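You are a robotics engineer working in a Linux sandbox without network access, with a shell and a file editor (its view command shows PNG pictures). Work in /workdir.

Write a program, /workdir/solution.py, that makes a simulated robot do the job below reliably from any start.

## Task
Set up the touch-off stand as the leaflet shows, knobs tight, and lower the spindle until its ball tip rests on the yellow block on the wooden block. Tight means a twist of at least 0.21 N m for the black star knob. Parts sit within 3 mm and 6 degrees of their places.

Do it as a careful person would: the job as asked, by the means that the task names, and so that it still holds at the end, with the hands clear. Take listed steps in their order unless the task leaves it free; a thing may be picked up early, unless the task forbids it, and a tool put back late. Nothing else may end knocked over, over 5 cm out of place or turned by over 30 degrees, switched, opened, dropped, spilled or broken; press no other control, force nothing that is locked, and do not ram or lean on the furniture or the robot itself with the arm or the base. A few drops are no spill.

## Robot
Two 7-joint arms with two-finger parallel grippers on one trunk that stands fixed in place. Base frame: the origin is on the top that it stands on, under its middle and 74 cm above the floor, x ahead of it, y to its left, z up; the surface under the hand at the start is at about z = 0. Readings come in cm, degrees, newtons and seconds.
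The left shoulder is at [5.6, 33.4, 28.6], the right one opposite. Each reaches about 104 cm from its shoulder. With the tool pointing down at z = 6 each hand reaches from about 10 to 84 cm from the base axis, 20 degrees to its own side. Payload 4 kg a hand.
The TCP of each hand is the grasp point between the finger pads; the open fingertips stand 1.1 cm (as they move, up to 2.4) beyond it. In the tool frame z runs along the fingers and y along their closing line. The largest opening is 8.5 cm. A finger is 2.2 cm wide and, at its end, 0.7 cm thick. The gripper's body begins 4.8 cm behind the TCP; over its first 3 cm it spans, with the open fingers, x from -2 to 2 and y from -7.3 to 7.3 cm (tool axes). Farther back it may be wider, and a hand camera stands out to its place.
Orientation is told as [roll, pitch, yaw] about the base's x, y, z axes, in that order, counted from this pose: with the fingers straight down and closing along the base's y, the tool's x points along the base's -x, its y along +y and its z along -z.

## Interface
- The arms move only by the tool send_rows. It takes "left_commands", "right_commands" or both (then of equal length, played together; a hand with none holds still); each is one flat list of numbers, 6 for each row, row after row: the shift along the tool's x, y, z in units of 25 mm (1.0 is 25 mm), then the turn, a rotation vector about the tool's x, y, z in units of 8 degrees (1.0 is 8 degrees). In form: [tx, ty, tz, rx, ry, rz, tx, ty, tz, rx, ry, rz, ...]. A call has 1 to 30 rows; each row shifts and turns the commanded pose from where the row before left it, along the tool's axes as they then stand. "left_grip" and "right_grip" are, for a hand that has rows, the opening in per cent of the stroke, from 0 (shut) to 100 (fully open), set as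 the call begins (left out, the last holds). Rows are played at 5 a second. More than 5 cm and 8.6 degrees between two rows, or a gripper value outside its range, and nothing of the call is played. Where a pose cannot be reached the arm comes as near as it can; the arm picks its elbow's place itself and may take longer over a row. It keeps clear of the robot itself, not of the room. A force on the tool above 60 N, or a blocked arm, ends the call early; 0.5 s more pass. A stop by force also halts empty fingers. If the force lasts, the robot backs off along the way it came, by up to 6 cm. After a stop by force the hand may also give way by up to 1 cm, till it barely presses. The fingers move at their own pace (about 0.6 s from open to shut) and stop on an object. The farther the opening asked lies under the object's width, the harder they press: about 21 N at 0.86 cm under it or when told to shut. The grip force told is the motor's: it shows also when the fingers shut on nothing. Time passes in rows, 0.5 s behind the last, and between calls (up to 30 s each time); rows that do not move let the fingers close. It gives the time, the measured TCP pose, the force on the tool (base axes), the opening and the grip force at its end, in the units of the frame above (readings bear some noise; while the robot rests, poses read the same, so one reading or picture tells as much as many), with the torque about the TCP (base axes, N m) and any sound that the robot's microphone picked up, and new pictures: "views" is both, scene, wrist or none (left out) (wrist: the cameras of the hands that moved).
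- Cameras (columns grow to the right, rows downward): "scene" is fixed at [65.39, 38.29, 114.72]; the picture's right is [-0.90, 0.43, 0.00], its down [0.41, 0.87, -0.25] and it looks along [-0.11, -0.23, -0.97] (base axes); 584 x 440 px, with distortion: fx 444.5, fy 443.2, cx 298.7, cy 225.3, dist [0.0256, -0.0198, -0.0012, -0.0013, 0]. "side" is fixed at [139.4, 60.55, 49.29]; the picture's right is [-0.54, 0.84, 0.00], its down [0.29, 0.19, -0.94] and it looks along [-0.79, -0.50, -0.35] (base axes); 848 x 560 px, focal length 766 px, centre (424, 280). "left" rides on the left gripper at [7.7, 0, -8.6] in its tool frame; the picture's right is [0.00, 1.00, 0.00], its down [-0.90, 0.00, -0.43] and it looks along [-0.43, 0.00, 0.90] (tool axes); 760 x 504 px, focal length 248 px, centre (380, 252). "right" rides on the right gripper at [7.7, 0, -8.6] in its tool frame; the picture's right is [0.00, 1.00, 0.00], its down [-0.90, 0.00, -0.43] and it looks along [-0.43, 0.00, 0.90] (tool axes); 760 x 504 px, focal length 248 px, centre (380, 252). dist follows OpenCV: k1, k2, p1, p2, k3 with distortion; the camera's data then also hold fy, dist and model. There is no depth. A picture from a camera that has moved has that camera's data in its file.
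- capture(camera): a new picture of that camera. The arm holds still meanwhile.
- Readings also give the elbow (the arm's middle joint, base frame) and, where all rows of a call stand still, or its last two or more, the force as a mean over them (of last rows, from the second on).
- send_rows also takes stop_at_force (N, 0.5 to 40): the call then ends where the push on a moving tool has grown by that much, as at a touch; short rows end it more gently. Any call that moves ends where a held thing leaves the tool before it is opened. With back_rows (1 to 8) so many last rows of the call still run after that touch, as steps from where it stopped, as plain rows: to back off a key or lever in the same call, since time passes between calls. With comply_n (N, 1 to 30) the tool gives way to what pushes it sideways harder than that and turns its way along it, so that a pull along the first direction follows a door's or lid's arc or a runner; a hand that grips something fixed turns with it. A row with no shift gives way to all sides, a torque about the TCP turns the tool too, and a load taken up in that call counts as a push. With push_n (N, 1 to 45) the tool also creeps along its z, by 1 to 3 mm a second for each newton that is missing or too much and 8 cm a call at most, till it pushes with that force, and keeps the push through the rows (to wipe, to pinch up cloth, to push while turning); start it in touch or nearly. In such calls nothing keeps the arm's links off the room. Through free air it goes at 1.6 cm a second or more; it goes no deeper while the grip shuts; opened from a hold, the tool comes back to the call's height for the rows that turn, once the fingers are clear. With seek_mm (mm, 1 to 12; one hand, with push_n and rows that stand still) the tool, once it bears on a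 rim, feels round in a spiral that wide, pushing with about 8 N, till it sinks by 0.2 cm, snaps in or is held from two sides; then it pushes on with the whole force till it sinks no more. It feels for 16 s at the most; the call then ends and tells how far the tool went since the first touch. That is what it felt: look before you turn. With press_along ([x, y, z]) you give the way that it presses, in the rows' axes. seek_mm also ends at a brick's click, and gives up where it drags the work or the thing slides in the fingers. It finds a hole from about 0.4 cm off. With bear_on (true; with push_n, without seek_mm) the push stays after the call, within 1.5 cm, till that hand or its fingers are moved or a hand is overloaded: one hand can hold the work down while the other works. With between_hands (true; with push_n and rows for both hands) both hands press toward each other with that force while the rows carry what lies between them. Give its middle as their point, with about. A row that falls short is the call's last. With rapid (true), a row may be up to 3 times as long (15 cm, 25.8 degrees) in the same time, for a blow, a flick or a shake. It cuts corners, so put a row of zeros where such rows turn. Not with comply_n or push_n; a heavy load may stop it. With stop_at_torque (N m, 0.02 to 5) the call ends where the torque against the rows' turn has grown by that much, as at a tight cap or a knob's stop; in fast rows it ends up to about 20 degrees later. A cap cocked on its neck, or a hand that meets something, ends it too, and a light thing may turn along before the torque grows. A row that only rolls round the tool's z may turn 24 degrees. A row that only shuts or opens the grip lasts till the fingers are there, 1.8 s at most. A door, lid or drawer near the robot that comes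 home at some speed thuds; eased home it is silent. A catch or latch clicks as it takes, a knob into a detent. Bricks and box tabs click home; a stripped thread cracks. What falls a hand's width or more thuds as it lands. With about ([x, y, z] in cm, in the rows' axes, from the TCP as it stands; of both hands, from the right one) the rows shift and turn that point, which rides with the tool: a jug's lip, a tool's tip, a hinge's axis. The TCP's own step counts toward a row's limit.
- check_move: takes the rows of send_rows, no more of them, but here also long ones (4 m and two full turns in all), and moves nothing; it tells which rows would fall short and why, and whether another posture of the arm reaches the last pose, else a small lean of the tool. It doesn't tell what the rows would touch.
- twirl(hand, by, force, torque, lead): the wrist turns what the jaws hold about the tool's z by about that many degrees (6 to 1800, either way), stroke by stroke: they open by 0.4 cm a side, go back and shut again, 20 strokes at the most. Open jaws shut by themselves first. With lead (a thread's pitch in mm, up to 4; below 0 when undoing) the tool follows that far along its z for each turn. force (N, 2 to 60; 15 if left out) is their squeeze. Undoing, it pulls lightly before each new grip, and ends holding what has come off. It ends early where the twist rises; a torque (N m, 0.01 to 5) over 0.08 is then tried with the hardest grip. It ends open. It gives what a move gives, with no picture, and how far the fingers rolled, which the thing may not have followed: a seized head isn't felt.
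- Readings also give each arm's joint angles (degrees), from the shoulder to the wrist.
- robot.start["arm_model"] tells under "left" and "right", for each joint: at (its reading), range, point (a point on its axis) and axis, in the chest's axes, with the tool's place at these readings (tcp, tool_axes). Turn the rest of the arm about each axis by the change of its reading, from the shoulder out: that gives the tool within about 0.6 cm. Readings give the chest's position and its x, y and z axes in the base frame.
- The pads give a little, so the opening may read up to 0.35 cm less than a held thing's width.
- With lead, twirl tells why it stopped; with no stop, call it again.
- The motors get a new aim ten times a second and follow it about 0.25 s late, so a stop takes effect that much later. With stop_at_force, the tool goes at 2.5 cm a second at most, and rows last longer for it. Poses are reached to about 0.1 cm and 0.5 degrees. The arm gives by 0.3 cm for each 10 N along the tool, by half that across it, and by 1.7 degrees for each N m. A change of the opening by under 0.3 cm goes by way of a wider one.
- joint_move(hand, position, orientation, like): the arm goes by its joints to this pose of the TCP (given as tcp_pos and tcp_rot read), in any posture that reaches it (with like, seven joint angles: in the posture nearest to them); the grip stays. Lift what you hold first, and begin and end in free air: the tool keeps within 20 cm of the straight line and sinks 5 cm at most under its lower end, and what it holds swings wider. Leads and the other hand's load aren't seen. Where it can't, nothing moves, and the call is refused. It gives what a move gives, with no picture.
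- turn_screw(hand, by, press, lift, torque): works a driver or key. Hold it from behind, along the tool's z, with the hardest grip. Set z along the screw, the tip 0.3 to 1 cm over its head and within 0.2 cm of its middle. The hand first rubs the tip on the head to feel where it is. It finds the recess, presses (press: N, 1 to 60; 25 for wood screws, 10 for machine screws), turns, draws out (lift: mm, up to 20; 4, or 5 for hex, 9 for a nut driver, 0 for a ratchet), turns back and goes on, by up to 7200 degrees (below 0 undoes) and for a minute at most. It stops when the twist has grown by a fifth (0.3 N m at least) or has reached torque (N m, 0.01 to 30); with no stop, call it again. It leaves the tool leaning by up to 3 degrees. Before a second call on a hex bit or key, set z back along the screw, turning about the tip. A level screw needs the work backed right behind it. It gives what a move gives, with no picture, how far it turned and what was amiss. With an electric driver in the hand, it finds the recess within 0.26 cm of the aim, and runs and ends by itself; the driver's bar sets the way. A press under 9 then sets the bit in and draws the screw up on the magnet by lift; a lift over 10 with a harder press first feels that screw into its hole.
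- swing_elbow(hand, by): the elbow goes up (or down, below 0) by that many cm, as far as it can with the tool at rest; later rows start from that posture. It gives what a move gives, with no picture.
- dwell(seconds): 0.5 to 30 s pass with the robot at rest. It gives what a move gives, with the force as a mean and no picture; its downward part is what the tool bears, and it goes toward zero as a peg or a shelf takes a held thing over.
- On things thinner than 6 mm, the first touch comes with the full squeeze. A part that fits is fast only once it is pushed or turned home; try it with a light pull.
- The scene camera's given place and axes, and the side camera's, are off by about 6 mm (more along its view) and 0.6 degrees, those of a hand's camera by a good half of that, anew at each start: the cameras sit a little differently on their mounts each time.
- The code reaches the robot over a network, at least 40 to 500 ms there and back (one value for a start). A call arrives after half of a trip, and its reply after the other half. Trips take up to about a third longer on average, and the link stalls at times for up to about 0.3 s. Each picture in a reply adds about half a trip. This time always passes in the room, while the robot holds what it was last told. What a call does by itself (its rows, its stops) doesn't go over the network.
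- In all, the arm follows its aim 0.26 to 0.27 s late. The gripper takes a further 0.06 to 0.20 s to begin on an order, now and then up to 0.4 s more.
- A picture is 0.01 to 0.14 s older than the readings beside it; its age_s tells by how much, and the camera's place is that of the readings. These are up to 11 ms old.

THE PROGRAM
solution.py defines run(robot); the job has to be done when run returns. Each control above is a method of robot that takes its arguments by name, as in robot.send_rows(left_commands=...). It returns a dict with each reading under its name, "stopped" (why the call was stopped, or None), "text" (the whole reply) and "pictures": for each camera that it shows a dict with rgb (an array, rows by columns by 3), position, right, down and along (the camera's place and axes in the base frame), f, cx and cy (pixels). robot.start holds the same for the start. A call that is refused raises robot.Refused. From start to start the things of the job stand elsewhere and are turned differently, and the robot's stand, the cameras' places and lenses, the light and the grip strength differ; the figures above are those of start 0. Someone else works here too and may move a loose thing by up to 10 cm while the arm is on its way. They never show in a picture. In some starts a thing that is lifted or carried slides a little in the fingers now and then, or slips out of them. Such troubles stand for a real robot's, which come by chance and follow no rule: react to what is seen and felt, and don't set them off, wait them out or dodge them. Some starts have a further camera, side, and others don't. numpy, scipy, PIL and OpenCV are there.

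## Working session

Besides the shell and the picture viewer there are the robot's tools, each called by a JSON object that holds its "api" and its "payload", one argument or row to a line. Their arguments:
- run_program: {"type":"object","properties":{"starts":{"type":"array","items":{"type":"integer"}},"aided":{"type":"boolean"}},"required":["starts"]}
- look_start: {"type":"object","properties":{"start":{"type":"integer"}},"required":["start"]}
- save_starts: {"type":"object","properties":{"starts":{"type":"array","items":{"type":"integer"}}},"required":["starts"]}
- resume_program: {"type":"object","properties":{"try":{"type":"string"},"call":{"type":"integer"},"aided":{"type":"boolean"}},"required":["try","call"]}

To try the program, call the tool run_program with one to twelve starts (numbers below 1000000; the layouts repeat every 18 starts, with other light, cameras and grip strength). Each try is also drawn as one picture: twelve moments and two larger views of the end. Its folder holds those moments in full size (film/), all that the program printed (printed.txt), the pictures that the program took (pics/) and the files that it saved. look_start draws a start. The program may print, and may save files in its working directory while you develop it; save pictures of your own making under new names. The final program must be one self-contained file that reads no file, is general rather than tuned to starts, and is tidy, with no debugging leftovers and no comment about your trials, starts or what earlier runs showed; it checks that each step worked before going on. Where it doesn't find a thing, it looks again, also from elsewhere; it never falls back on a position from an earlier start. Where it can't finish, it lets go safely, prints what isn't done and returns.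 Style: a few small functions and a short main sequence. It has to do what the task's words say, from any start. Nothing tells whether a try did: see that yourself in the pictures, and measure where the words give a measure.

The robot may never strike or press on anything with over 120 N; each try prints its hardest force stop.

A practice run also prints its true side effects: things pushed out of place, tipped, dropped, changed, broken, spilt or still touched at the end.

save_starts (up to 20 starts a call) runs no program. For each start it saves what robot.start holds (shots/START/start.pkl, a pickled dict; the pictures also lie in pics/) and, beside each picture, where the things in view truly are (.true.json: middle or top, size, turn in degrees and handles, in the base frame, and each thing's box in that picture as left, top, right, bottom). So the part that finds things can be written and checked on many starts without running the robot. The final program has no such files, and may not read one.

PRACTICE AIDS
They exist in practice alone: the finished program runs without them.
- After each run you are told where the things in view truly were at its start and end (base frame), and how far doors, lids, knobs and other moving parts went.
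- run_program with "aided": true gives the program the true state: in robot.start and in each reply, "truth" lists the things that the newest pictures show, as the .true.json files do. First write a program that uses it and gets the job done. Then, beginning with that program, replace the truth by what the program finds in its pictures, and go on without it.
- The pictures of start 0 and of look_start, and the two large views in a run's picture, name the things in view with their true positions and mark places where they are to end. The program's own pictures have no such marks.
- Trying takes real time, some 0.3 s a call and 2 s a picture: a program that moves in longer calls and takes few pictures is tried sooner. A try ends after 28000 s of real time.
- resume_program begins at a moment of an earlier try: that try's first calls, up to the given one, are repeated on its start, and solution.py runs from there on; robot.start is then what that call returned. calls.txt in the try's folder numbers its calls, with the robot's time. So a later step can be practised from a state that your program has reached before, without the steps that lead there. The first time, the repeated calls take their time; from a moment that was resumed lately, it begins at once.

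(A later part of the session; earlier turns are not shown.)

```bash
cd /workdir; cat src/c_view* src/d_arm*
```

```text
# ---------------------------------------------------------------- seeing

# The ranges of hue, saturation and log brightness (against the table's) in which each colour lies.
COLOURS = {"table": [(-175, -125, 0.115, 0.32, -1.1, 3)], "blue": [(110, 165, 0.25, 3, -3, 3)],
           "yellow": [(-100, -63, 0.36, 3, -3, 3)], "wood": [(-54, -25, 0.3, 0.9, -3, 3)],
           "red": [(-18, 8, 0.45, 3, -3, 3)], "plate": [(-22, 10, 0.11, 0.33, -3, 3)],
           "cream": [(-88, -58, 0.16, 0.29, -0.5, 3)], "steel": [(-180, 180, 0, 0.09, -3, 3)],
           "white": [(-180, 180, 0, 0.13, 0, 3)], "brass": [(-100, -63, 0.36, 3, -3, 3), (-180, 180, 0, 0.4, 0.45, 3)],
           "black": [(-180, 180, 0, 0.1, -4, -0.1), (-180, 180, 0, 0.3, -4, -1.5)]}
GREY = np.array([0.17, 0.1, 0], np.float32)  # a neutral tone against the table's green


def camera_pose(picture):
    return np.vstack([np.transpose([picture[key] for key in ("right", "down", "along", "position")]), [0, 0, 0, 1]])


class View:
    """A picture with its camera's pose. Pixels that show the robot's balls (rows of x, y, z, radius) are left out."""

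    def __init__(self, picture, pose, balls):
        self.pose = pose
        self.focal = np.array([picture["f"], picture.get("fy", picture["f"])])
        self.centre = np.array([picture["cx"], picture["cy"]]) - 0.5
        rgb = np.ascontiguousarray(picture["rgb"][..., :3], np.uint8)
        if "dist" in picture:
            lens = np.vstack([np.c_[np.diag(self.focal), self.centre], [0, 0, 1]])
            rgb = cv2.undistort(rgb, lens, np.array(picture["dist"], float))
        self.rgb = cv2.GaussianBlur(rgb.astype(np.float32), (0, 0), 0.6)
        self.clear = cv2.copyMakeBorder(np.ones_like(rgb[4:-4, 4:-4, 0]), 4, 4, 4, 4, cv2.BORDER_CONSTANT)
        ring = outline(1, 1, 1, 0.5)[0]
        for *centre, radius in balls:
            ray = unit(centre - self.pose[:3, 3])
            across = unit(np.cross(ray, self.pose[:3, 0] + 0.01))
            self.cover(self.clear, centre + (radius * 1.1 + 0.1) * ring @ [across, np.cross(ray, across)])
        self.likeness = self.sort_colours()

    def sort_colours(self):
        """For each colour, how much each pixel is like it. The greenest large part of the table is the standard."""
        red, green, blue = np.moveaxis(np.log(self.rgb + 4), 2, 0)
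        tone = np.dstack([red - green, blue - green, green])
        at = self.pixels(grid(range(6, 90, 2), range(-42, 42, 2), [0]))
        sample = tone[at][self.clear[at] > 0]
        if len(sample) < 60:
            sample = np.array([[-0.14, -0.15, 4.75]], np.float32)
        greenness = sample[:, :2].sum(1)
        tone -= np.median(sample[abs(greenness - np.quantile(greenness, 0.25, method="lower")) < 0.07], 0) + GREY
        u, v, light = np.moveaxis(tone, 2, 0)
        hue, strength = np.degrees(np.arctan2(v, u)), np.hypot(u, v)
        return {colour: np.max([1 - abs(hue - hue.clip(h0, h1)) * strength / 3.5 - abs(light - light.clip(l0, l1)) / 0.35
                                - abs(strength - strength.clip(s0, s1)) / (0.05 + s0 / 4)
                                for h0, h1, s0, s1, l0, l1 in ranges], 0, initial=0) for colour, ranges in COLOURS.items()}

    def cover(self, mask, points):
        """Blank the outline of these points in a mask."""
        points = points[apply(inv(self.pose), points)[:, 2] > 1]
        if len(points) > 2:
            cv2.fillConvexPoly(mask, cv2.convexHull(self.project(points).round().astype(np.int32)), 0)

    def project(self, points, mount=np.eye(4)):
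        seen = apply(inv(self.pose @ mount), points)
        at = seen[..., :2] / np.maximum(seen[..., 2:], 0.5) * self.focal + self.centre
        return np.where(seen[..., 2:] > 0.5, at, -99)

    def pixels(self, points):
        """Row and column of each point; those outside the picture fall on its blanked border."""
        at = np.clip(self.project(points) + 0.5, 0, np.array(self.clear.shape[::-1]) - 1).astype(int)
        return at[..., 1], at[..., 0]

    def match(self, shape, pose, mount, reach):
        """Edge points of the shape, the nearest strong edge within reach (cm) across each, and that direction."""
        edges = shape.edges((inv(pose) @ self.pose @ mount)[:3, 3])
        at = self.project(apply(pose, edges[:, :3]), mount)
        across = unit(self.project(apply(pose, edges[:, :3] + 0.02 * edges[:, 3:]), mount) - at)[:, ::-1] * [1, -1]
        reach = max(1.6, reach * self.focal[0] / norm(pose[:3, 3] - self.pose[:3, 3]))
        steps = np.arange(-reach - 1, reach + 1.01, 1 / 3)
        line = (at[:, None] + across[:, None] * steps[:, None]).astype(np.float32)
        shown = cv2.remap(self.clear, line, None, cv2.INTER_NEAREST).all(1)
        colours = cv2.remap(self.rgb, line, None, cv2.INTER_CUBIC)
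        slope = norm(colours[:, 4:] - colours[:, :-4], axis=2)
        before, here, after = slope[:, :-2], slope[:, 1:-1], slope[:, 2:]
        merit = here * (here > before) * (here >= after) * (here > 5) * np.exp(-(steps[3:-3] / reach) ** 2)
        offset = steps[3:-3] + (before - after) / np.minimum(6 * (before - 2 * here + after), -1e-6)
        offset = offset[np.arange(len(at)), merit.argmax(1)]
        good = shown & (merit.max(1) > 0)
        return edges[good, :3], (at + across * offset[:, None])[good], across[good], reach, shown.sum()


class Pattern:
    """Scores poses of a shape, from -1 to 1, by the colours that a view shows on and around it."""

    def __init__(self, shape, view, mask):
        self.shape, self.view, self.mask = shape, view, mask
        self.least = 0.35 if shape is LEAFLET else 0.75  # the share that has to show for a full score
        colours, like = sorted(set(shape.colours[shape.painted])), view.likeness
        self.labels = np.array(colours + ["around"])
        ground = np.max([like[colour] for colour in ("table", "plate", "blue") if colour not in colours], 0)
        around = ground - np.max([like[colour] for colour in colours], 0)
        self.evidence = np.array([like[colour] - ground for colour in colours] + [around]) * mask

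    def scores(self, poses, count=240):
        """Scores for rows of poses; each row is taken to show the side that its first pose shows."""
        points, colours = self.shape.cast((inv(poses[:, 0]) @ self.view.pose)[:, :3, 3], count)
        member = colours[..., None] == self.labels
        weight = (member / np.sqrt(member.sum(1, keepdims=True) + 8)).sum(2)
        weight = np.stack([weight * ~member[..., -1], weight * member[..., -1]], -1)
        weight /= weight.sum(1, keepdims=True) + 1e-9
        at = self.view.pixels(apply(poses, points[:, None]))
        seen, shown = self.evidence[(member.argmax(2)[:, None], *at)] @ weight, self.mask[at] @ weight
        return seen / np.maximum(shown, self.least) @ [0.6, 0.4]

    def settle(self, pose, slack, axes=np.eye(4)):
        """The score and the best pose within about slack along and about the axes."""
        for scale in (1, 0.5, 0.25, 0.12):
            steps = np.vstack([np.zeros(6), RANDOM.normal(size=(300, 6)) * slack * scale])
            scores = self.scores(self.shape.moved(pose, axes, steps)[None], 600)[0]
            pose = self.shape.moved(pose, axes, steps[np.argsort(-scores)[:5]].mean(0))
        return scores.max(), pose

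    def spots(self, colour, low, high, count):
        """The places that show most of the colour, on the level from corner low to corner high."""
        xs, ys = (np.arange(low[k], high[k], 0.5) for k in (0, 1))
        spots = grid(xs, ys, [low[2]])
        shown = np.maximum(self.evidence[(list(self.labels).index(colour), *self.view.pixels(spots))], 0)
        blur = float(np.sort(self.shape.high - self.shape.low)[1]) / 1.5
        shown = cv2.GaussianBlur(shown.reshape(len(xs), len(ys)), (0, 0), blur, borderType=cv2.BORDER_CONSTANT).ravel()
        for _ in range(count):
            if shown.max() > 0.06:
                yield spots[shown.argmax(), :2]
                shown[norm(spots - spots[shown.argmax()], axis=1) < self.shape.radius + 1] = 0

    def search(self, rests, spots, level):
        """Scores and poses of the ways to lie on a level that suit each of the spots best."""
        rests = np.vstack([rests, turn("z", 180) @ rests[abs(rests[:, 2, 2]) < 0.99]])
        ways = (turn("z", range(0, 180, 15))[:, None] @ rests).reshape(-1, 4, 4)
        reach = self.shape.radius / 2
        offsets = np.vstack([[0, 0], grid(*[np.linspace(-reach, reach, 8)] * 2)])
        for spot in spots:
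            poses = shift(*(spot + offsets).T, level) @ ways[:, None]
            scores = self.scores(poses).reshape(-1, len(rests), len(offsets))
            for k in np.flatnonzero(scores.max((0, 2)) > max(0.2, scores.max() - 0.15)):
                yaw, at = np.unravel_index(scores[:, k].argmax(), scores[:, k].shape)
                yield self.settle(poses[yaw * len(rests) + k, at], np.array([reach / 4] * 2 + [0, 0, 0, 7]))


def fit(shape, pose, views, slack, axes=np.eye(4), mount_slack=(0,) * 6, reach=0.3):
    """Fit a pose, and perhaps the camera's mount, to the edges in the views.

    slack says how far the shape may shift along and turn about the axes. Returns the pose, the change of the mount
    and the share of the edges that were met."""
    slack, x = np.r_[slack, mount_slack], np.zeros(12)
    free = np.flatnonzero(slack)

    def placed(x):
        return shape.moved(pose, axes, x[:6] * slack[:6]), motion(x[6:] * slack[6:])

    def misses(x):
        body, mount = placed(x)
        return np.concatenate([((view.project(apply(body, points), mount) - at) * across).sum(1)
                               for view, (points, at, across, _, _) in zip(views, matches)])

    for reach in np.geomspace(reach, 0.08, 7):
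        matches = [view.match(shape, *placed(x), reach) for view in views]
        width = np.concatenate([np.full(len(match[0]), match[3] / 3) for match in matches])
        for _ in range(3):
            miss = misses(x)
            rate = np.transpose([(misses(x + 1e-4 * np.eye(12)[k]) - miss) / 1e-4 for k in free])
            weight = 0.05 / (width ** 2 + miss ** 2)
            x[free] -= np.linalg.solve(rate.T * weight @ rate + np.eye(len(free)), rate.T @ (weight * miss) + x[free])
    return *placed(x), (abs(misses(x)) < 0.8).sum() / (sum(match[4] for match in matches) + 10)


# ---------------------------------------------------------------- the arms

UPPER_ARM, FOREARM, HAND = 42.08, 31.44, 30.95
LIMITS = np.array([168, 120, 168, 142, 168, 113, 168])
SWIVELS = np.array([0, -20, 20, -45, 45])
DOWN = turn("y", 180)  # the tool with its fingers straight down
STROKE = 8.5
LINK_BALLS = np.array([(0, 0, -back, 6, 1.5) for back in np.linspace(0, 28, 5)])
ARM_SHAPES = [Shape(slab("any", -28.6, 0, 5.5)), Shape(slab("any", -UPPER_ARM - 6, 6, 7)),
              Shape(slab("any", -FOREARM, 6, 7)), Shape(slab("any", -HAND, -16, 6.5), slab("any", -16, 2.5, 9))]


def fingertip(width):
    """How far the fingertips stand beyond the TCP at this opening."""
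    return np.sqrt(5.75 ** 2 - (3.7 - (STROKE - width) / 2) ** 2) - 3.3


def hand_balls(width, opening):
    """Balls (x, y, z, radius, margin) that fill the hand, with its fingers anywhere from the opening to the width."""
    y, z = opening / 2, fingertip(width)
    half = [(x, y + 0.35, z - back, 0.35, 0.1) for x in (-0.8, 0, 0.8) for back in (0.3, 1.1)]
    half += [(x, y + 0.65, z - back, 0.65, 0.1) for x in (-0.5, 0.5) for back in (2, 3.1)]
    half += [(x, *at, 1.2, 0.3) for x in (-0.7, 0.7) for at in np.linspace((y + 1.7, z - 4.9), (5.5, -9.2), 4)]
    half += [(0, 2, -6.8, 2, 0.3), (0, 2, -9, 2.1, 0.3), (5.5, 2.3, -14.5, 2.4, 0.6)]
    middle = [(0, 0, -6.8, 2, 0.3), (-3.7, 0, -9, 1.9, 0.4), (-3.7, 0, -11, 1.9, 0.4), (8.2, 0, -9.6, 1.8, 0.5),
              (5.5, 0, -11.5, 1.6, 0.5), (0, 0, -12.5, 4.1, 0.5), (0, 0, -16, 4.1, 0.5), (0, 0, -20, 4.8, 1),
              (0, 0, -25, 5.5, 1), (0, 0, -HAND, 6, 1)]
    return np.vstack([half, np.multiply(half, [1, -1, 1, 1, 1]), middle])


def carried(poses, balls):
    """The balls as they lie at each of the poses."""
    centres = apply(poses, balls[:, :3])
    return np.concatenate([centres, np.broadcast_to(balls[:, 3:], centres.shape[:-1] + (2,))], -1)


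def swing(pose):
    """The angles about z, y and z of a rotation; of the two answers, both, the second with a negative middle angle."""
    sign = np.reshape(BOTH[::-1], (2,) + (1,) * (pose.ndim - 2))
    return np.degrees(np.stack([np.arctan2(sign * pose[..., 1, 2], sign * pose[..., 0, 2]),
                                sign * np.arccos(np.clip(pose[..., 2, 2], -1, 1)),
                                np.arctan2(sign * pose[..., 2, 1], -sign * pose[..., 2, 0])], -1))


@dataclass
class Grip:
    pose: np.ndarray  # of the tool, in the part's frame
    width: float
    opening: float  # of the fingers as they come and go

    def balls(self, ease=0.0):
        """The hand's balls, with their margins eased by so much."""
        return hand_balls(self.width, self.opening) - [0, 0, 0, 0, ease]


class Arm:
    """One arm: its model, its latest readings and the calls that move it."""

    def __init__(self, robot, side):
        self.robot, self.side, self.reply = robot, side, robot.start
        self.shoulder = np.array([6, 33 if side == "left" else -33, 28.57])
        self.signs = np.array([-1, 1, 1, 1, 1, 1, 1] if side == "left" else [1, 1, -1, 1, -1, 1, -1])
        self.mount = inv(self.pose) @ camera_pose(robot.start["pictures"][side])  # how the hand's camera sits
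        self.calibrated = False
        self.shunned = []  # postures that it found no way to
        self.part = self.grip = None  # what it holds, and how

    def read(self, name):
        return np.array(self.reply[f"{self.side}_{name}"], float)

    @property
    def pose(self):
        roll, pitch, yaw = self.read("tcp_rot")
        return shift(*self.read("tcp_pos")) @ turn("z", yaw) @ turn("y", pitch) @ turn("x", roll) @ DOWN

    @property
    def joints(self):
        return self.read("joint angles") * self.signs

    @property
    def opening(self):
        return float(np.clip(self.read("grip_width"), 0, STROKE))

    def chain(self, joints):
        """The poses of elbow, wrist and tool for postures."""
        a, b, c, d, e, f, g = np.moveaxis(joints, -1, 0)
        elbow = shift(*self.shoulder) @ turn("z", a) @ turn("y", b) @ turn("z", c) @ shift(z=UPPER_ARM)
        wrist = elbow @ turn("y", d) @ shift(z=FOREARM)
        return elbow, wrist, wrist @ turn("z", e) @ turn("y", f) @ turn("z", g + 180) @ shift(z=HAND)

    def links(self, joints):
        """The balls of upper arm and forearm for postures."""
        return np.concatenate([carried(end, LINK_BALLS) for end in self.chain(joints)[:2]], -2)

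    def solids(self, joints):
        return list(zip(ARM_SHAPES, (shift(*self.shoulder), *self.chain(joints))))

    def parked(self):
        """A posture high up and close to the arm's base."""
        return np.array([-12 * np.sign(self.shoulder[1]), -10, 0, 55, 0, 108, np.clip(self.joints[6], -150, 150)])

    def postures(self, poses):
        """For each tool pose and each swivel of the elbow the joint angles, or NaN where out of reach."""
        wrist = (poses[..., :3, 3] - HAND * poses[..., :3, 2] - self.shoulder)[..., None, :]
        span = norm(wrist, axis=-1)
        bend = tilt((span ** 2 - UPPER_ARM ** 2 - FOREARM ** 2) / (2 * UPPER_ARM * FOREARM))
        lift = tilt((span ** 2 + UPPER_ARM ** 2 - FOREARM ** 2) / (2 * UPPER_ARM * span))
        upper = (turn("z", np.degrees(np.arctan2(wrist[..., 1], wrist[..., 0]))) @ turn("y", tilt(wrist[..., 2] / span))
                 @ turn("z", SWIVELS) @ turn("y", -lift))
        first = swing(upper)
        last = swing(np.swapaxes(upper @ turn("y", bend), -1, -2) @ (poses @ turn("z", 180))[..., None, :, :])
        first, last = np.where(abs(first[0, ..., 2:]) < 90, *first), np.where(abs(last[0, ..., :1]) < 90, *last)
        joints = np.concatenate([first, np.broadcast_to(bend[..., None], first.shape[:-1] + (1,)), last], -1)
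        return np.where((abs(joints) < LIMITS).all(-1, keepdims=True) & (bend[..., None] > 14), joints, np.nan)

    def balls(self):
        """The balls of the whole arm as it stands."""
        column = [(*self.shoulder[:2], z, 6, 0) for z in np.arange(3, 42, 5)]
        hand = carried(self.pose, hand_balls(self.opening, self.opening))
        return np.vstack([column, self.links(self.joints), hand])

    def hold(self, part, grip, pose):
        """Note that a part is held, at this pose as far as the pads leave it free to lie so."""
        slide = step_of(inv(pose @ grip.pose) @ self.pose) * [1, 0, 1, 0, 1, 0]
        self.part, self.grip = part, replace(grip, pose=grip.pose @ motion(slide))
        part.pose = self.pose @ inv(self.grip.pose)

    def call(self, control, **arguments):
        """Use a control. Returns whether it was stopped."""
        try:
            self.reply = getattr(self.robot, control)(**arguments)
        except self.robot.Refused as refusal:
            raise Refusal(f"the {self.side} arm could not move: {refusal}") from refusal
        if self.part and ("left the tool" in (self.reply["stopped"] or "") or self.opening < 1):
            part, self.part = self.part, None
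            part.lose()
            raise Slip(f"the {part.name} left the fingers")
        if self.part:
            self.part.pose = self.pose @ inv(self.grip.pose)
        return bool(self.reply["stopped"])

    def rows(self, rows, **options):
        flat = np.ravel(np.divide(rows, [2.5, 2.5, 2.5, 8, 8, 8])).tolist()
        return self.call("send_rows", **{f"{self.side}_commands": flat}, **options)

    def fingers(self, opening):
        self.rows(np.zeros((1, 6)), **{f"{self.side}_grip": min(100.0, float(opening) / STROKE * 100)})

    def slide(self, goal, pace=2.0, **options):
        """Go straight to a pose, by so many cm a row. Returns whether the hand was stopped on its way."""
        step = step_of(inv(self.pose) @ goal)
        count = int(np.clip(max(norm(step[:3]) / pace, norm(step[3:]) / 4) + 1, 2, 30))
        poses = motion(np.linspace(0, 1, count + 1)[:, None] * step)
        if self.rows(step_of(inv(poses[:-1]) @ poses[1:]), **options):
            return True
        if norm(self.pose[:3, 3] - goal[:3, 3]) > 1:
            raise Trouble(f"the {self.side} arm fell short")
        return False

    def swing_to(self, joints):
        tool = self.chain(joints)[2]
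        with warnings.catch_warnings(action="ignore"):
            angles = Rotation.from_matrix((tool @ DOWN)[:3, :3]).as_euler("xyz", degrees=True)
        if self.call("joint_move", hand=self.side, position=tool[:3, 3].tolist(), orientation=angles.tolist(),
                     like=(joints * self.signs).tolist()):
            raise Trouble(f"the {self.side} arm met something on its way")
```

```bash
cd /workdir; cat src/e_room*
```

```text
# ---------------------------------------------------------------- the room: what is where

FLAT = np.array([0.3, 0.3, 0, 0, 0, 3])  # slack of a thing that lies on a level
ASKEW = np.array([0.5, 0.5, 0.5, 8, 8, 8])  # and of one that may lean on something
FAINT, LIKELY, SURE = 0.38, 0.5, 0.66  # merits of a sighting
MERIT = itemgetter(0)


class Room:
    """The robot and all that is known about the things around it."""

    def __init__(self, robot):
        self.robot, self.arms = robot, [Arm(robot, "left"), Arm(robot, "right")]
        self.cameras = [camera for camera in ("left", "right", "scene", "side") if camera in robot.start["pictures"]]
        self.stand = Thing("stand", STAND, "plate", resting(STAND, UPRIGHT))
        self.leaflet = Thing("leaflet", LEAFLET, "white", (shift(z=13.47) @ turn("x", 60))[None])
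        self.parts = parts_in_order()
        self.table = np.array([[-12, -75, 0.0], [112, 75, 0]])  # two corners
        self.wall = []

    def solids(self, *without):
        things = [thing for thing in (self.stand, self.leaflet, *self.parts) if thing.pose is not None]
        holder = [(HOLDER, self.stand.pose @ shift(21.55, -3.55))] if self.stand in things else []
        return [(thing.shape, thing.pose) for thing in things if thing not in without] + holder + POLE

    def loose(self, *without):
        return [part for part in self.parts if part.pose is not None and not part.seated and part not in without]

    def other(self, arm):
        return self.arms[arm is self.arms[0]]

    def obstacles(self, arm, *without):
        """What an arm has to keep clear of while the other one is parked."""
        other = self.other(arm)
        return self.solids(arm.part, *without) + arm.solids(arm.joints)[:1] + other.solids(other.parked())

    def clearance(self, balls, solids, limit=3.0):
        """The gap of each ball, less its margin, to the table, the wall and the solids."""
        centres, size = balls[..., :3].astype(np.float32), balls[..., 3] + balls[..., 4]
        gap = np.minimum(centres[..., 2] - size, limit)
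        for shape, pose in solids + self.wall:
            local = apply(inv(pose).astype(np.float32), centres)
            near = shape.boxes(local, (size + gap)[..., None].clip(0))
            gap[near] = np.minimum(gap[near], shape.distance(local[near]) - size[near])
        return gap

    def space(self, points, *without):
        """How far points are from the things, the wall and the arms' bases."""
        solids = self.solids(*without) + self.wall + [arm.solids(arm.joints)[0] for arm in self.arms]
        return np.min([shape.distance(apply(inv(pose), points)) for shape, pose in solids], 0)

    def hidden(self, eyes, point):
        """How far the line of sight from each eye to a point runs through things that do not lie at the point."""
        line = np.linspace(eyes, np.broadcast_to(point, eyes.shape), 24)[:-1]
        return sum((shape.distance(apply(inv(pose), line)) < 0.6).sum(0) for shape, pose in self.solids()
                   if not shape.boxes(apply(inv(pose), point[None]), 0)[0] or shape is STAND)

    def view(self, camera, picture=None, depth=np.inf):
        """A new picture or the given one, with the robot left out as far as it is nearer than the depth."""
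        picture = picture or self.robot.capture(camera=camera)["pictures"][camera]
        pose = next((arm.pose @ arm.mount for arm in self.arms if arm.side == camera), camera_pose(picture))
        balls = np.vstack([arm.balls() for arm in self.arms])[:, :4]
        return View(picture, pose, balls[norm(balls[:, :3] - pose[:3, 3], axis=1) < depth])

    def mask(self, view, thing, level):
        """The pixels over the table that show neither the robot nor another known thing that rises above the level."""
        beyond = np.ones_like(view.clear)
        view.cover(beyond, grid(*np.linspace(*self.table, 30).T[:2], [0]))
        mask = view.clear * (1 - beyond)
        for shape, pose in self.solids(thing):
            for hull in shape.hulls:
                points = apply(pose, hull)
                if points[:, 2].max() > level + 0.002:
                    view.cover(mask, points)
        return mask

    def levels(self, thing):
        """Opposite corners of each level that the thing could lie on."""
        levels = [self.table]
        for base in [self.stand] + [part for part in self.parts if part.seated and part.shape in (WOOD, BRIDGE)]:
            if thing.holds:
                top = apply(base.pose, base.shape.hulls[1 if base.shape is WOOD else 0])
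                levels.append(np.array([[*top[:, :2].min(0), top[:, 2].max()], top.max(0)]))
        return levels


def refine(pattern, pose, slack, axes=np.eye(4)):
    """Fit a pose to the edges in the pattern's view. Returns its merit, by edges and colours, and the pose."""
    pose, _, share = fit(pattern.shape, pose, [pattern.view], slack, axes)
    return (share + pattern.scores(pose[None, None], 900)[0, 0]) / 2, pose


def sightings(room, thing, view):
    """Merit and pose of the likeliest sightings of a thing in a view."""
    for low, high in room.levels(thing):
        pattern = Pattern(thing.shape, view, room.mask(view, thing, low[2]))
        raised = [0, 0, thing.middle(thing.rests[0])[2] * (thing is not room.stand)]
        spots = pattern.spots(thing.colour, low + raised, high, 1 if low[2] else 3)
        found = [(score - thing.doubt(pose), pose) for score, pose in pattern.search(thing.rests, spots, low[2])]
        for score, pose in sorted(found, key=MERIT)[-2:]:
            if score > 0.3:
                merit, pose = refine(pattern, pose, FLAT)
                yield merit - thing.doubt(pose), pose


def find(room, things, views, least=LIKELY):
    """Search the views for those things whose places are not known. Of two at one spot, the better sighting wins."""
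    def claim(least):
        for merit, thing, pose in sorted(found, key=MERIT, reverse=True):
            if merit > least and thing.pose is None and not any(other.covers(thing.middle(pose)) for other in things):
                thing.pose = pose

    found = []
    for view, thing in itertools.product(views, sorted(things, key=lambda thing: thing.shape is KNOB)):
        if thing.pose is None:
            found += [(merit, thing, pose) for merit, pose in sightings(room, thing, view)]
            claim(SURE + 0.04)
    claim(least)


def recognise(room, part, view, thorough):
    """Merit and pose of a part about where it should be in a close view, and how much of that place shows."""
    points = apply(part.pose, part.shape.points)
    level = max(low[2] for low, _ in room.levels(part) if low[2] < max(0, points[:, 2].min()) + 0.6)
    pattern = Pattern(part.shape, view, room.mask(view, part, level))
    shown = pattern.mask[view.pixels(points)].mean()
    found = [refine(pattern, part.pose, FLAT) if shown > 0.3 else (0, part.pose)]
    if shown > 0.3 and (thorough or found[0][0] < SURE):
        spots = [part.middle()[:2], *pattern.spots(part.colour, part.middle() - [4, 4, 0], part.middle() + 4, 1)]
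        starts = sorted(pattern.search(part.rests, spots, level), key=MERIT)[-4:]
        found += [refine(pattern, pose, FLAT) for _, pose in starts]
    merit, pose = max(found, key=lambda each: each[0] - part.doubt(each[1]))
    if thorough and part.shape is KNOB:
        merit, pose = max([(merit, pose)] + [refine(pattern, pose @ spin, FLAT) for spin in part.alike()[1:4]], key=MERIT)
    if thorough and shown > 0.3 and merit < SURE + 0.1:
        better, askew = refine(pattern, pattern.settle(pose, ASKEW)[1], ASKEW)
        if better > merit + 0.08 and apply(askew, part.shape.points)[:, 2].min() > level - 0.25:
            merit, pose = better, askew
    return merit, pose, shown


def study(room, part, view):
    """Bring up to date what is known of a part and its neighbours; the part should be about where it was."""
    place, merit = part.middle(), 0
    for each in [other for other in room.loose(part) if norm(other.middle() - place) < 22] + [part]:
        merit, pose, shown = recognise(room, each, view, each is part)
        if merit > LIKELY:
            each.pose = pose
        elif shown > 0.85 or each is part:
            each.lose()
    find(room, room.parts, [view])
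    if part.pose is None:
        part.missed.append(place)
    if merit <= LIKELY:
        raise Trouble(f"the {part.name} is not where it seemed to be")


def find_leaflet(room, views):
    """The leaflet stands somewhere behind the stand; all views vote on where."""
    places = np.vstack([[0, 28], grid(range(-22, 23, 2), range(16, 43, 2))])
    poses = room.stand.pose @ shift(*places.T) @ turn("z", range(-40, 41, 5))[:, None] @ room.leaflet.rests
    patterns = [Pattern(LEAFLET, view, room.mask(view, room.leaflet, 0)) for view in views]
    guess = poses.reshape(-1, 4, 4)[sum(pattern.scores(poses, 500) for pattern in patterns).argmax()]
    found = [refine(pattern, pattern.settle(guess, FLAT * 2)[1], FLAT) for pattern in patterns]
    room.leaflet.pose = max([(FAINT, None), *found], key=MERIT)[1]


def measure_leaflet(room, views):
    """Fit the leaflet to its edges in all of the views at once, from several guesses."""
    guesses = LEAFLET.moved(room.leaflet.pose, np.eye(4), RANDOM.normal(size=(14, 6)) * [1.5, 1.5, 0, 0, 0, 3])
    found = [fit(LEAFLET, guess, views, FLAT * 5, reach=2.5)[::-2] for guess in guesses]
    room.leaflet.pose = max([(LIKELY, room.leaflet.pose), *found], key=MERIT)[1]


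def measure_table(room, views):
    """Find the table's edges by its colour. The wall stands along the edge behind the stand."""
    def corners(views):
        spots = grid(range(-14, 125), range(-80, 80), [0])
        green = np.any([(view.likeness["table"] * view.clear)[view.pixels(spots)] > 0.7 for view in views], 0)
        green = cv2.morphologyEx(green.reshape(139, 160).astype(np.uint8), cv2.MORPH_OPEN, np.ones((5, 5)))
        return np.quantile(np.vstack([spots[green.ravel() > 0], [0, 0, 0]]), [0.003, 0.997], axis=0)

    room.table, behind = corners(views), np.round(room.stand.pose[:3, 1])
    edge = max((corners(views[:2]) @ behind).max(), (room.table @ behind).max() - 3)
    facing = turn("z", np.degrees(np.arctan2(behind[1], behind[0])))
    room.wall = [(Shape(slab("any", 0, 200, 10, 200, 1)), facing @ shift(edge + 10.5))]
```

```bash
cd /workdir; cat src/f_plan* src/g_move*
```

```text
# ---------------------------------------------------------------- planning

HOVER = 8  # how far over its work the hand stops to look
PADS = ((0, 1.2, 0), (0, 0.85, 0.15), (0, 0.5, 0.5), (-0.6, 0.5, 1.5), (0.6, 0.5, 1.5))  # contact across, up a pad; cost


@dataclass
class Targets:
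    """Poses that a part may be set down in, each with a cost."""
    part: Thing
    poses: np.ndarray
    costs: np.ndarray
    lean: float = 70
    rise: float = HOVER


def slant(up, lean):
    """The cost of a tool's attitude, from the upward parts of its axes."""
    angle = tilt(-up[..., 2])
    return np.where(angle <= lean, (angle / 35) ** 2 + (up[..., 1] / 0.25) ** 2, np.inf)


def crowding(gaps):
    """The cost of the gaps that balls leave on their way (steps, cases, balls)."""
    gaps = gaps.min(0)
    return np.where(gaps.min(1) > 0, 0.05 * np.exp(-gaps.clip(0) / 0.7).sum(1), np.inf)


def assess(room, arm, poses, balls, solids, rise):
    """For tool poses that are approached from straight above: their costs, and the postures at the height of rise."""
    column = shift(z=np.linspace(0, rise, int(rise / 2) + 1))[:, None] @ poses
    joints = arm.postures(column[[0, -1]])
    costs = np.where(np.isnan(joints).any((0, 3)), np.inf, abs(SWIVELS) / 40)
    live = np.isfinite(costs).any(1)
    costs[live] += crowding(room.clearance(carried(column[:, live], balls), solids))[:, None]
    live = np.isfinite(costs)
    low, high = joints[:, live]
    slack = np.c_[LIMITS - abs(low), low[:, 3] - 14, abs(low[:, 5])]
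    gaps, behind = room.clearance(arm.links(joints[:, live]), solids), (12 - arm.chain(high)[1][:, 0, 3]).clip(0)
    costs[live] += (10 * crowding(gaps) + np.exp(-slack / 8).sum(1) + abs(high - arm.joints).max(1) / 200 + behind / 3
                    + (high[:, 4] / 80) ** 2 + 9 * sum(abs(high - bad)[:, :6].max(1) < 20 for bad in arm.shunned))
    return costs.min(1), joints[1, np.arange(len(poses)), costs.argmin(1)]


def cheapest(room, arm, targets, grips, costs, balls):
    """Try pairs of a target and a grip, the likeliest first. Returns cost, target's and grip's index and posture."""
    guess = targets.costs[:, None] + costs + slant(np.einsum("ti,gij->tgj", targets.poses[:, 2], grips)[..., :3], targets.lean)
    order, stride = np.argsort(guess, None)[:np.isfinite(guess).sum()], 1.0
    solids = room.obstacles(arm, targets.part)
    while len(order):
        t, g = np.unravel_index(order[:int(400 * stride):int(stride)], guess.shape)
        extra, joints = assess(room, arm, targets.poses[t] @ grips[g], balls, solids, targets.rise)
        best = (guess[t, g] + extra).argmin()
        if np.isfinite(extra[best]):
            return guess[t[best], g[best]] + extra[best], t[best], g[best], joints[best]
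        order, stride = order[int(400 * stride):], stride * 1.4
    return np.inf, None, None, None


def seat(room, arm, part, spare=0):
    poses = room.stand.pose @ shift(z=part.fall) @ part.seat @ part.alike()
    return Targets(part, poses, np.zeros(len(poses)), part.lean + spare, max(HOVER, POST_TOP + 6.5 - part.seat[2, 3]))


def grips_at(part, frame, width):
    """Tool poses in the part's frame from which the pads can shut on one of its holds, and their costs."""
    flip, angle, pad = grid((0, 180), np.arange(0, 360, 7.5), range(len(PADS))).T
    across, depth, costs = np.array(PADS)[pad.astype(int)].T
    grips = frame @ turn("z", flip) @ turn("y", angle) @ shift(across, 0, depth - fingertip(width))
    pads = grid(np.linspace(-1.1, 1.1, 9), np.multiply(BOTH, width / 2 + 0.3), fingertip(width) - np.arange(0, 3.7, 0.25))
    shuts = part.shape.distance(apply(grips, pads)).min(1) > 0.12
    return grips[shuts], costs[shuts]


def can_seat(room, arm, part):
    frame, width, _ = part.holds[0]
    balls = hand_balls(width, width + 1)
    return cheapest(room, arm, seat(room, arm, part), *grips_at(part, frame, width), balls)[0] < np.inf


def spot_costs(room, arm, part, spots):
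    """How ill spots on the table suit a part: it needs room there, and to be in easy reach of an arm that can seat it."""
    seater = arm if can_seat(room, arm, part) else room.other(arm)
    now, later = (abs(norm((spots - each.shoulder)[:, :2], axis=1) - 52) for each in (arm, seater))
    beside, above = (room.space(spots + [0, 0, z], part) for z in (2, 16))
    edge = np.minimum(spots - room.table[0], room.table[1] - spots)[:, :2].min(1)
    return ((later / 14) ** 2 + (now - 20).clip(0) / 4 + (10 + part.shape.radius - beside).clip(0) / 3
            + (22 - above).clip(0) / 4 + (12 - edge).clip(0) + 9 * sum(norm(spots - at, axis=1) < 6 for at in part.missed))


def free_places(room, arm, part):
    """Ways to lay a part on one of a few clear spots, as handily turned as may be."""
    spots = grid(*[np.arange(low + 9, high - 9, 3) for low, high in room.table.T[:2]], [0])
    spots = spots[room.space(spots + [0, 0, 1], part) > part.shape.radius + 3]
    costs, chosen = spot_costs(room, arm, part, spots) + norm(spots - part.middle(), axis=1) / 40, []
    for index in np.argsort(costs)[:150]:
        if len(chosen) < 6 and all(norm(spots[index] - spots[k]) > 9 for k in chosen):
            chosen.append(index)
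    at, yaw, rest, alike = grid(chosen, range(0, 360, 30), range(len(part.rests)), range(part.symmetry)).astype(int).T
    poses = shift(*spots[at].T) @ turn("z", yaw) @ part.rests[rest] @ part.alike()[alike]
    return Targets(part, poses, costs[at] + 12 * rest)


def choose_grip(room, part, aim, spare):
    """The best way to take a part so that it can go to one of the targets of aim: arm, grip and posture, or None."""
    best, aims = (np.inf, None), [(arm, aim(room, arm, part)) for arm in room.arms]
    for (frame, width, base), (arm, targets) in itertools.product(part.holds, aims):
        if base >= best[0]:
            break
        grip, (grips, costs) = Grip(None, width, min(STROKE, width + spare)), grips_at(part, frame, width)
        poses = part.pose @ part.alike()[:, None] @ grips
        picks, joints = slant(poses[..., 2, :3], 70), np.zeros(poses.shape[:2] + (7,))
        usable = tilt(-targets.poses[:, 2] @ grips[:, :, 2].T).min(0, initial=180) <= targets.lean
        picks[(picks > 8) | ~usable] = np.inf
        live = np.isfinite(picks)
        extra, joints[live] = assess(room, arm, poses[live], grip.balls(), room.obstacles(arm), HOVER)
        shut = carried(poses[None, live], hand_balls(width, width))
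        picks[live] += extra + crowding(room.clearance(shut, room.obstacles(arm, part))) / 4
        costs = costs + picks.min(0) + base + 9 * (not arm.calibrated)
        cost, _, g, _ = cheapest(room, arm, targets, grips, costs, grip.balls())
        if cost < best[0]:
            best = cost, (arm, replace(grip, pose=grips[g]), joints[picks[:, g].argmin(), g])
    return best[1]


def passable(arm, gap_of, start, end):
    """Whether the arm can swing straight from one posture to another."""
    joints = np.linspace(start, end, int(abs(end - start).max() / 1.5) + 3)
    path, gaps = arm.chain(joints)[2][:, :3, 3], gap_of(joints)
    run = np.r_[0, np.cumsum(norm(np.diff(path[:, :2], axis=0), axis=1))] / 4
    along = unit(path[-1] - path[0])
    aside = path - path[0] - ((path - path[0]) @ along).clip(0, norm(path[-1] - path[0]))[:, None] * along
    return ((gaps > np.minimum(np.minimum(gaps[0] + run, gaps[-1] + run[-1] - run), 2) - 0.3).all()
            and norm(aside, axis=1).max() < 18 and path[:, 2].min() > min(path[0, 2], path[-1, 2]) - 4)


def route(room, arm, goal, barred):
    """Postures that lead the arm and its load to the goal, well clear of all things and by no barred swing."""
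    balls, other = hand_balls(arm.opening, arm.opening), room.other(arm)
    if arm.part:
        balls = np.vstack([balls, carried(inv(arm.grip.pose), arm.part.shape.balls())])
    solids = room.solids(arm.part) + arm.solids(arm.joints)[:1] + other.solids(other.joints)

    def gap_of(joints):
        every = np.concatenate([carried(arm.chain(joints)[2], balls), arm.links(joints) - [0, 0, 0, 0, 1]], 1)
        return np.minimum(room.clearance(every, solids).min(1), every[:, :len(balls), 2].min(1) - 5)

    ends = np.array([arm.joints, goal])
    tools, steps = arm.chain(ends)[2], shift(z=np.array([5, 10, 16, 24]))[:, None]
    withdrawn = arm.postures(np.array([steps @ tools, tools @ inv(steps)])).reshape(-1, 7)
    between = ends[0] + RANDOM.random((300, 1)) * (ends[1] - ends[0]) - RANDOM.random((300, 1)) * [0, 35, 0, 0, 0, 0, 0]
    nodes = np.vstack([withdrawn, *ends + RANDOM.normal(0, 9, (30, 2, 7)),
                       between + RANDOM.normal(0, 22, (300, 7)) * RANDOM.random((300, 1))])
    nodes = nodes[(abs(nodes) < LIMITS).all(1) & (nodes[:, 3] > 14)]
    nodes = np.vstack([ends, nodes[gap_of(nodes) > 2][:180]])
    change = abs(nodes[:, None] - nodes)
    times, cleared = change.max(2) + change.sum(2) / 10 + 30, set()
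    for start, end in barred:
        times[np.ix_(abs(nodes - start).max(1) < 5, abs(nodes - end).max(1) < 5)] = np.inf
    for _ in range(500):
        came_from, way = dijkstra(times, indices=0, return_predecessors=True)[1], [1]
        while way[0] > 0:
            way.insert(0, came_from[way[0]])
        if way[0] < 0:
            break
        for hop in set(itertools.pairwise(way)) - cleared:
            if not passable(arm, gap_of, *nodes[list(hop)]):
                times[hop] = np.inf
                break
            cleared.add(hop)
        else:
            return nodes[way[1:]]
    return []


# ---------------------------------------------------------------- moving about and looking


def swing_arm(room, arm, goal):
    """Take an arm to a posture, by another way if the robot refuses one."""
    barred = []
    while len(barred) < 3 and len(way := route(room, arm, goal, barred)):
        try:
            for posture in way:
                arm.swing_to(posture)
            return
        except Refusal:
            barred.append((arm.joints, posture))
    arm.shunned.append(goal)
    raise Trouble(f"the {arm.side} arm finds no way")


def park(room, arm):
    if norm((arm.pose - arm.chain(arm.parked())[2])[:3, 3]) > 5:
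        swing_arm(room, arm, arm.parked())


def travel(room, arm, goal):
    park(room, room.other(arm))
    swing_arm(room, arm, goal)


@contextmanager
def dip(arm, opening):
    """However the work under the hand ends, the hand comes straight back up, open unless it holds a part."""
    height = arm.pose[2, 3]
    try:
        yield
    finally:
        if not arm.part:
            arm.fingers(opening)
        arm.slide(shift(z=height - arm.pose[2, 3]) @ arm.pose, stop_at_force=15)


def descend(arm, goal, stages, force):
    """Go down to a pose by stages (height over it, cm a row). Returns whether the hand met something."""
    return any(arm.slide(shift(z=height) @ goal, pace, stop_at_force=force) for height, pace in stages)


def look(room, arms, point, height, yaws=range(0, 360, 30)):
    """A view of a point from about that far above it, by whichever of the arms gets there best."""
    x, y, yaw = grid((0, -7, 7), (0, -7, 7), yaws).T
    targets = Targets(None, shift(*point) @ shift(x, y) @ turn("z", yaw), np.hypot(x, y) / 7 + RANDOM.random(len(x)), rise=0)
    angle, farther = grid(range(120, 241, 15), (0, 10)).T
    tools = turn("y", angle) @ shift(z=-height - farther)
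    costs = room.hidden((targets.poses[:, None] @ tools @ arms[0].mount)[..., :3, 3], point) + farther / 2
    plans = [(*cheapest(room, arm, targets, tools, costs, hand_balls(STROKE, STROKE)), arm) for arm in arms]
    cost, _, _, joints, arm = min(plans, key=itemgetter(0))
    if cost == np.inf:
        raise Trouble("a place is out of sight")
    travel(room, arm, joints)
    arm.fingers(STROKE)
    return room.view(arm.side)


def inspect(room, part):
    """Look at a part closely; it counts as lost if that cannot be done."""
    try:
        view = look(room, room.arms, part.middle(), 14)
    except Trouble:
        part.missed.append(part.middle())
        part.lose()
        raise
    study(room, part, view)


def fit_mount(stand, views):
    """The stand's pose and a change of the camera's mount that suit the views; the first and last face each other."""
    first, last = (Pattern(STAND, view, view.clear).settle(stand, FLAT * 2)[1] for view in (views[0], views[-1]))
    stand = halfway(first, last)
    given, change = views[0].pose, inv(views[0].pose) @ stand @ inv(first) @ views[0].pose
    for reach in (0.8, 0.4):
        for view in views:
            view.pose = view.pose @ change
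        stand, change, share = fit(STAND, stand, views, FLAT * 2, mount_slack=[0.3] * 3 + [0.5] * 3, reach=reach)
    if share < 0.65:
        raise Trouble("the pictures do not show the stand clearly")
    return stand, inv(given) @ views[0].pose @ change


def calibrate(room, arm):
    """Measure the stand and the mount of a hand's camera together, from three looks. Returns these views."""
    x, y, _ = room.stand.pose[:3, 3] - arm.shoulder
    yaws = np.degrees(np.arctan2(y, x)) + 180 - np.copysign(90, arm.joints[6]) * np.array([1, 0, -1])
    points = apply(room.stand.pose, grid((-9, 0, 9), [0], [0]))
    views = [look(room, [arm], point, 22, (yaw - 10, yaw, yaw + 10)) for point, yaw in zip(points, yaws)]
    stand, change = fit_mount(room.stand.pose, views)
    room.stand.pose = halfway(stand, room.stand.pose) if room.other(arm).calibrated else stand
    arm.mount, arm.calibrated = arm.mount @ change, True
    return views


def find_stand(room, pictures):
    """Find stand, leaflet and table in new pictures, or in the given ones. Returns the views."""
    views = [room.view(camera, pictures.get(camera)) for camera in room.cameras]
    find(room, [room.stand], views)
    if room.stand.pose is not None:
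        patterns = [Pattern(STAND, view, view.clear) for view in views]
        room.stand.pose = max(room.stand.pose @ room.stand.alike(),
                              key=lambda pose: sum(pattern.settle(pose, FLAT * 2)[0] for pattern in patterns))
        find_leaflet(room, views)
    if room.leaflet.pose is None:
        for arm in room.arms:
            arm.slide(shift(z=7) @ arm.pose, stop_at_force=8)
        raise Trouble("the stand and its leaflet are not in sight")
    measure_table(room, views)
    return views


def search(room, part):
    """Look for a part from more and more places, first around where it was lost."""
    spots = grid(*[np.linspace(low + 12, high - 12, int((high - low) / 28) + 1) for low, high in room.table.T[:2]], [0])
    first = room.stand.middle() if part.last is None else part.last
    views = [room.view(camera) for camera in room.cameras]
    find(room, room.parts, views)
    for spot in [first, *sorted(spots, key=lambda spot: norm(spot - first))]:
        if part.pose is None:
            with suppress(Trouble):
                views.append(look(room, room.arms, spot * [1, 1, 0], 24))
                find(room, room.parts, views[-1:])
    if part.pose is None:
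        for other in room.loose():
            other.lose()
        find(room, room.parts, views, FAINT)
        part.searches += 1
        raise Trouble(f"the {part.name} is hard to find")
```

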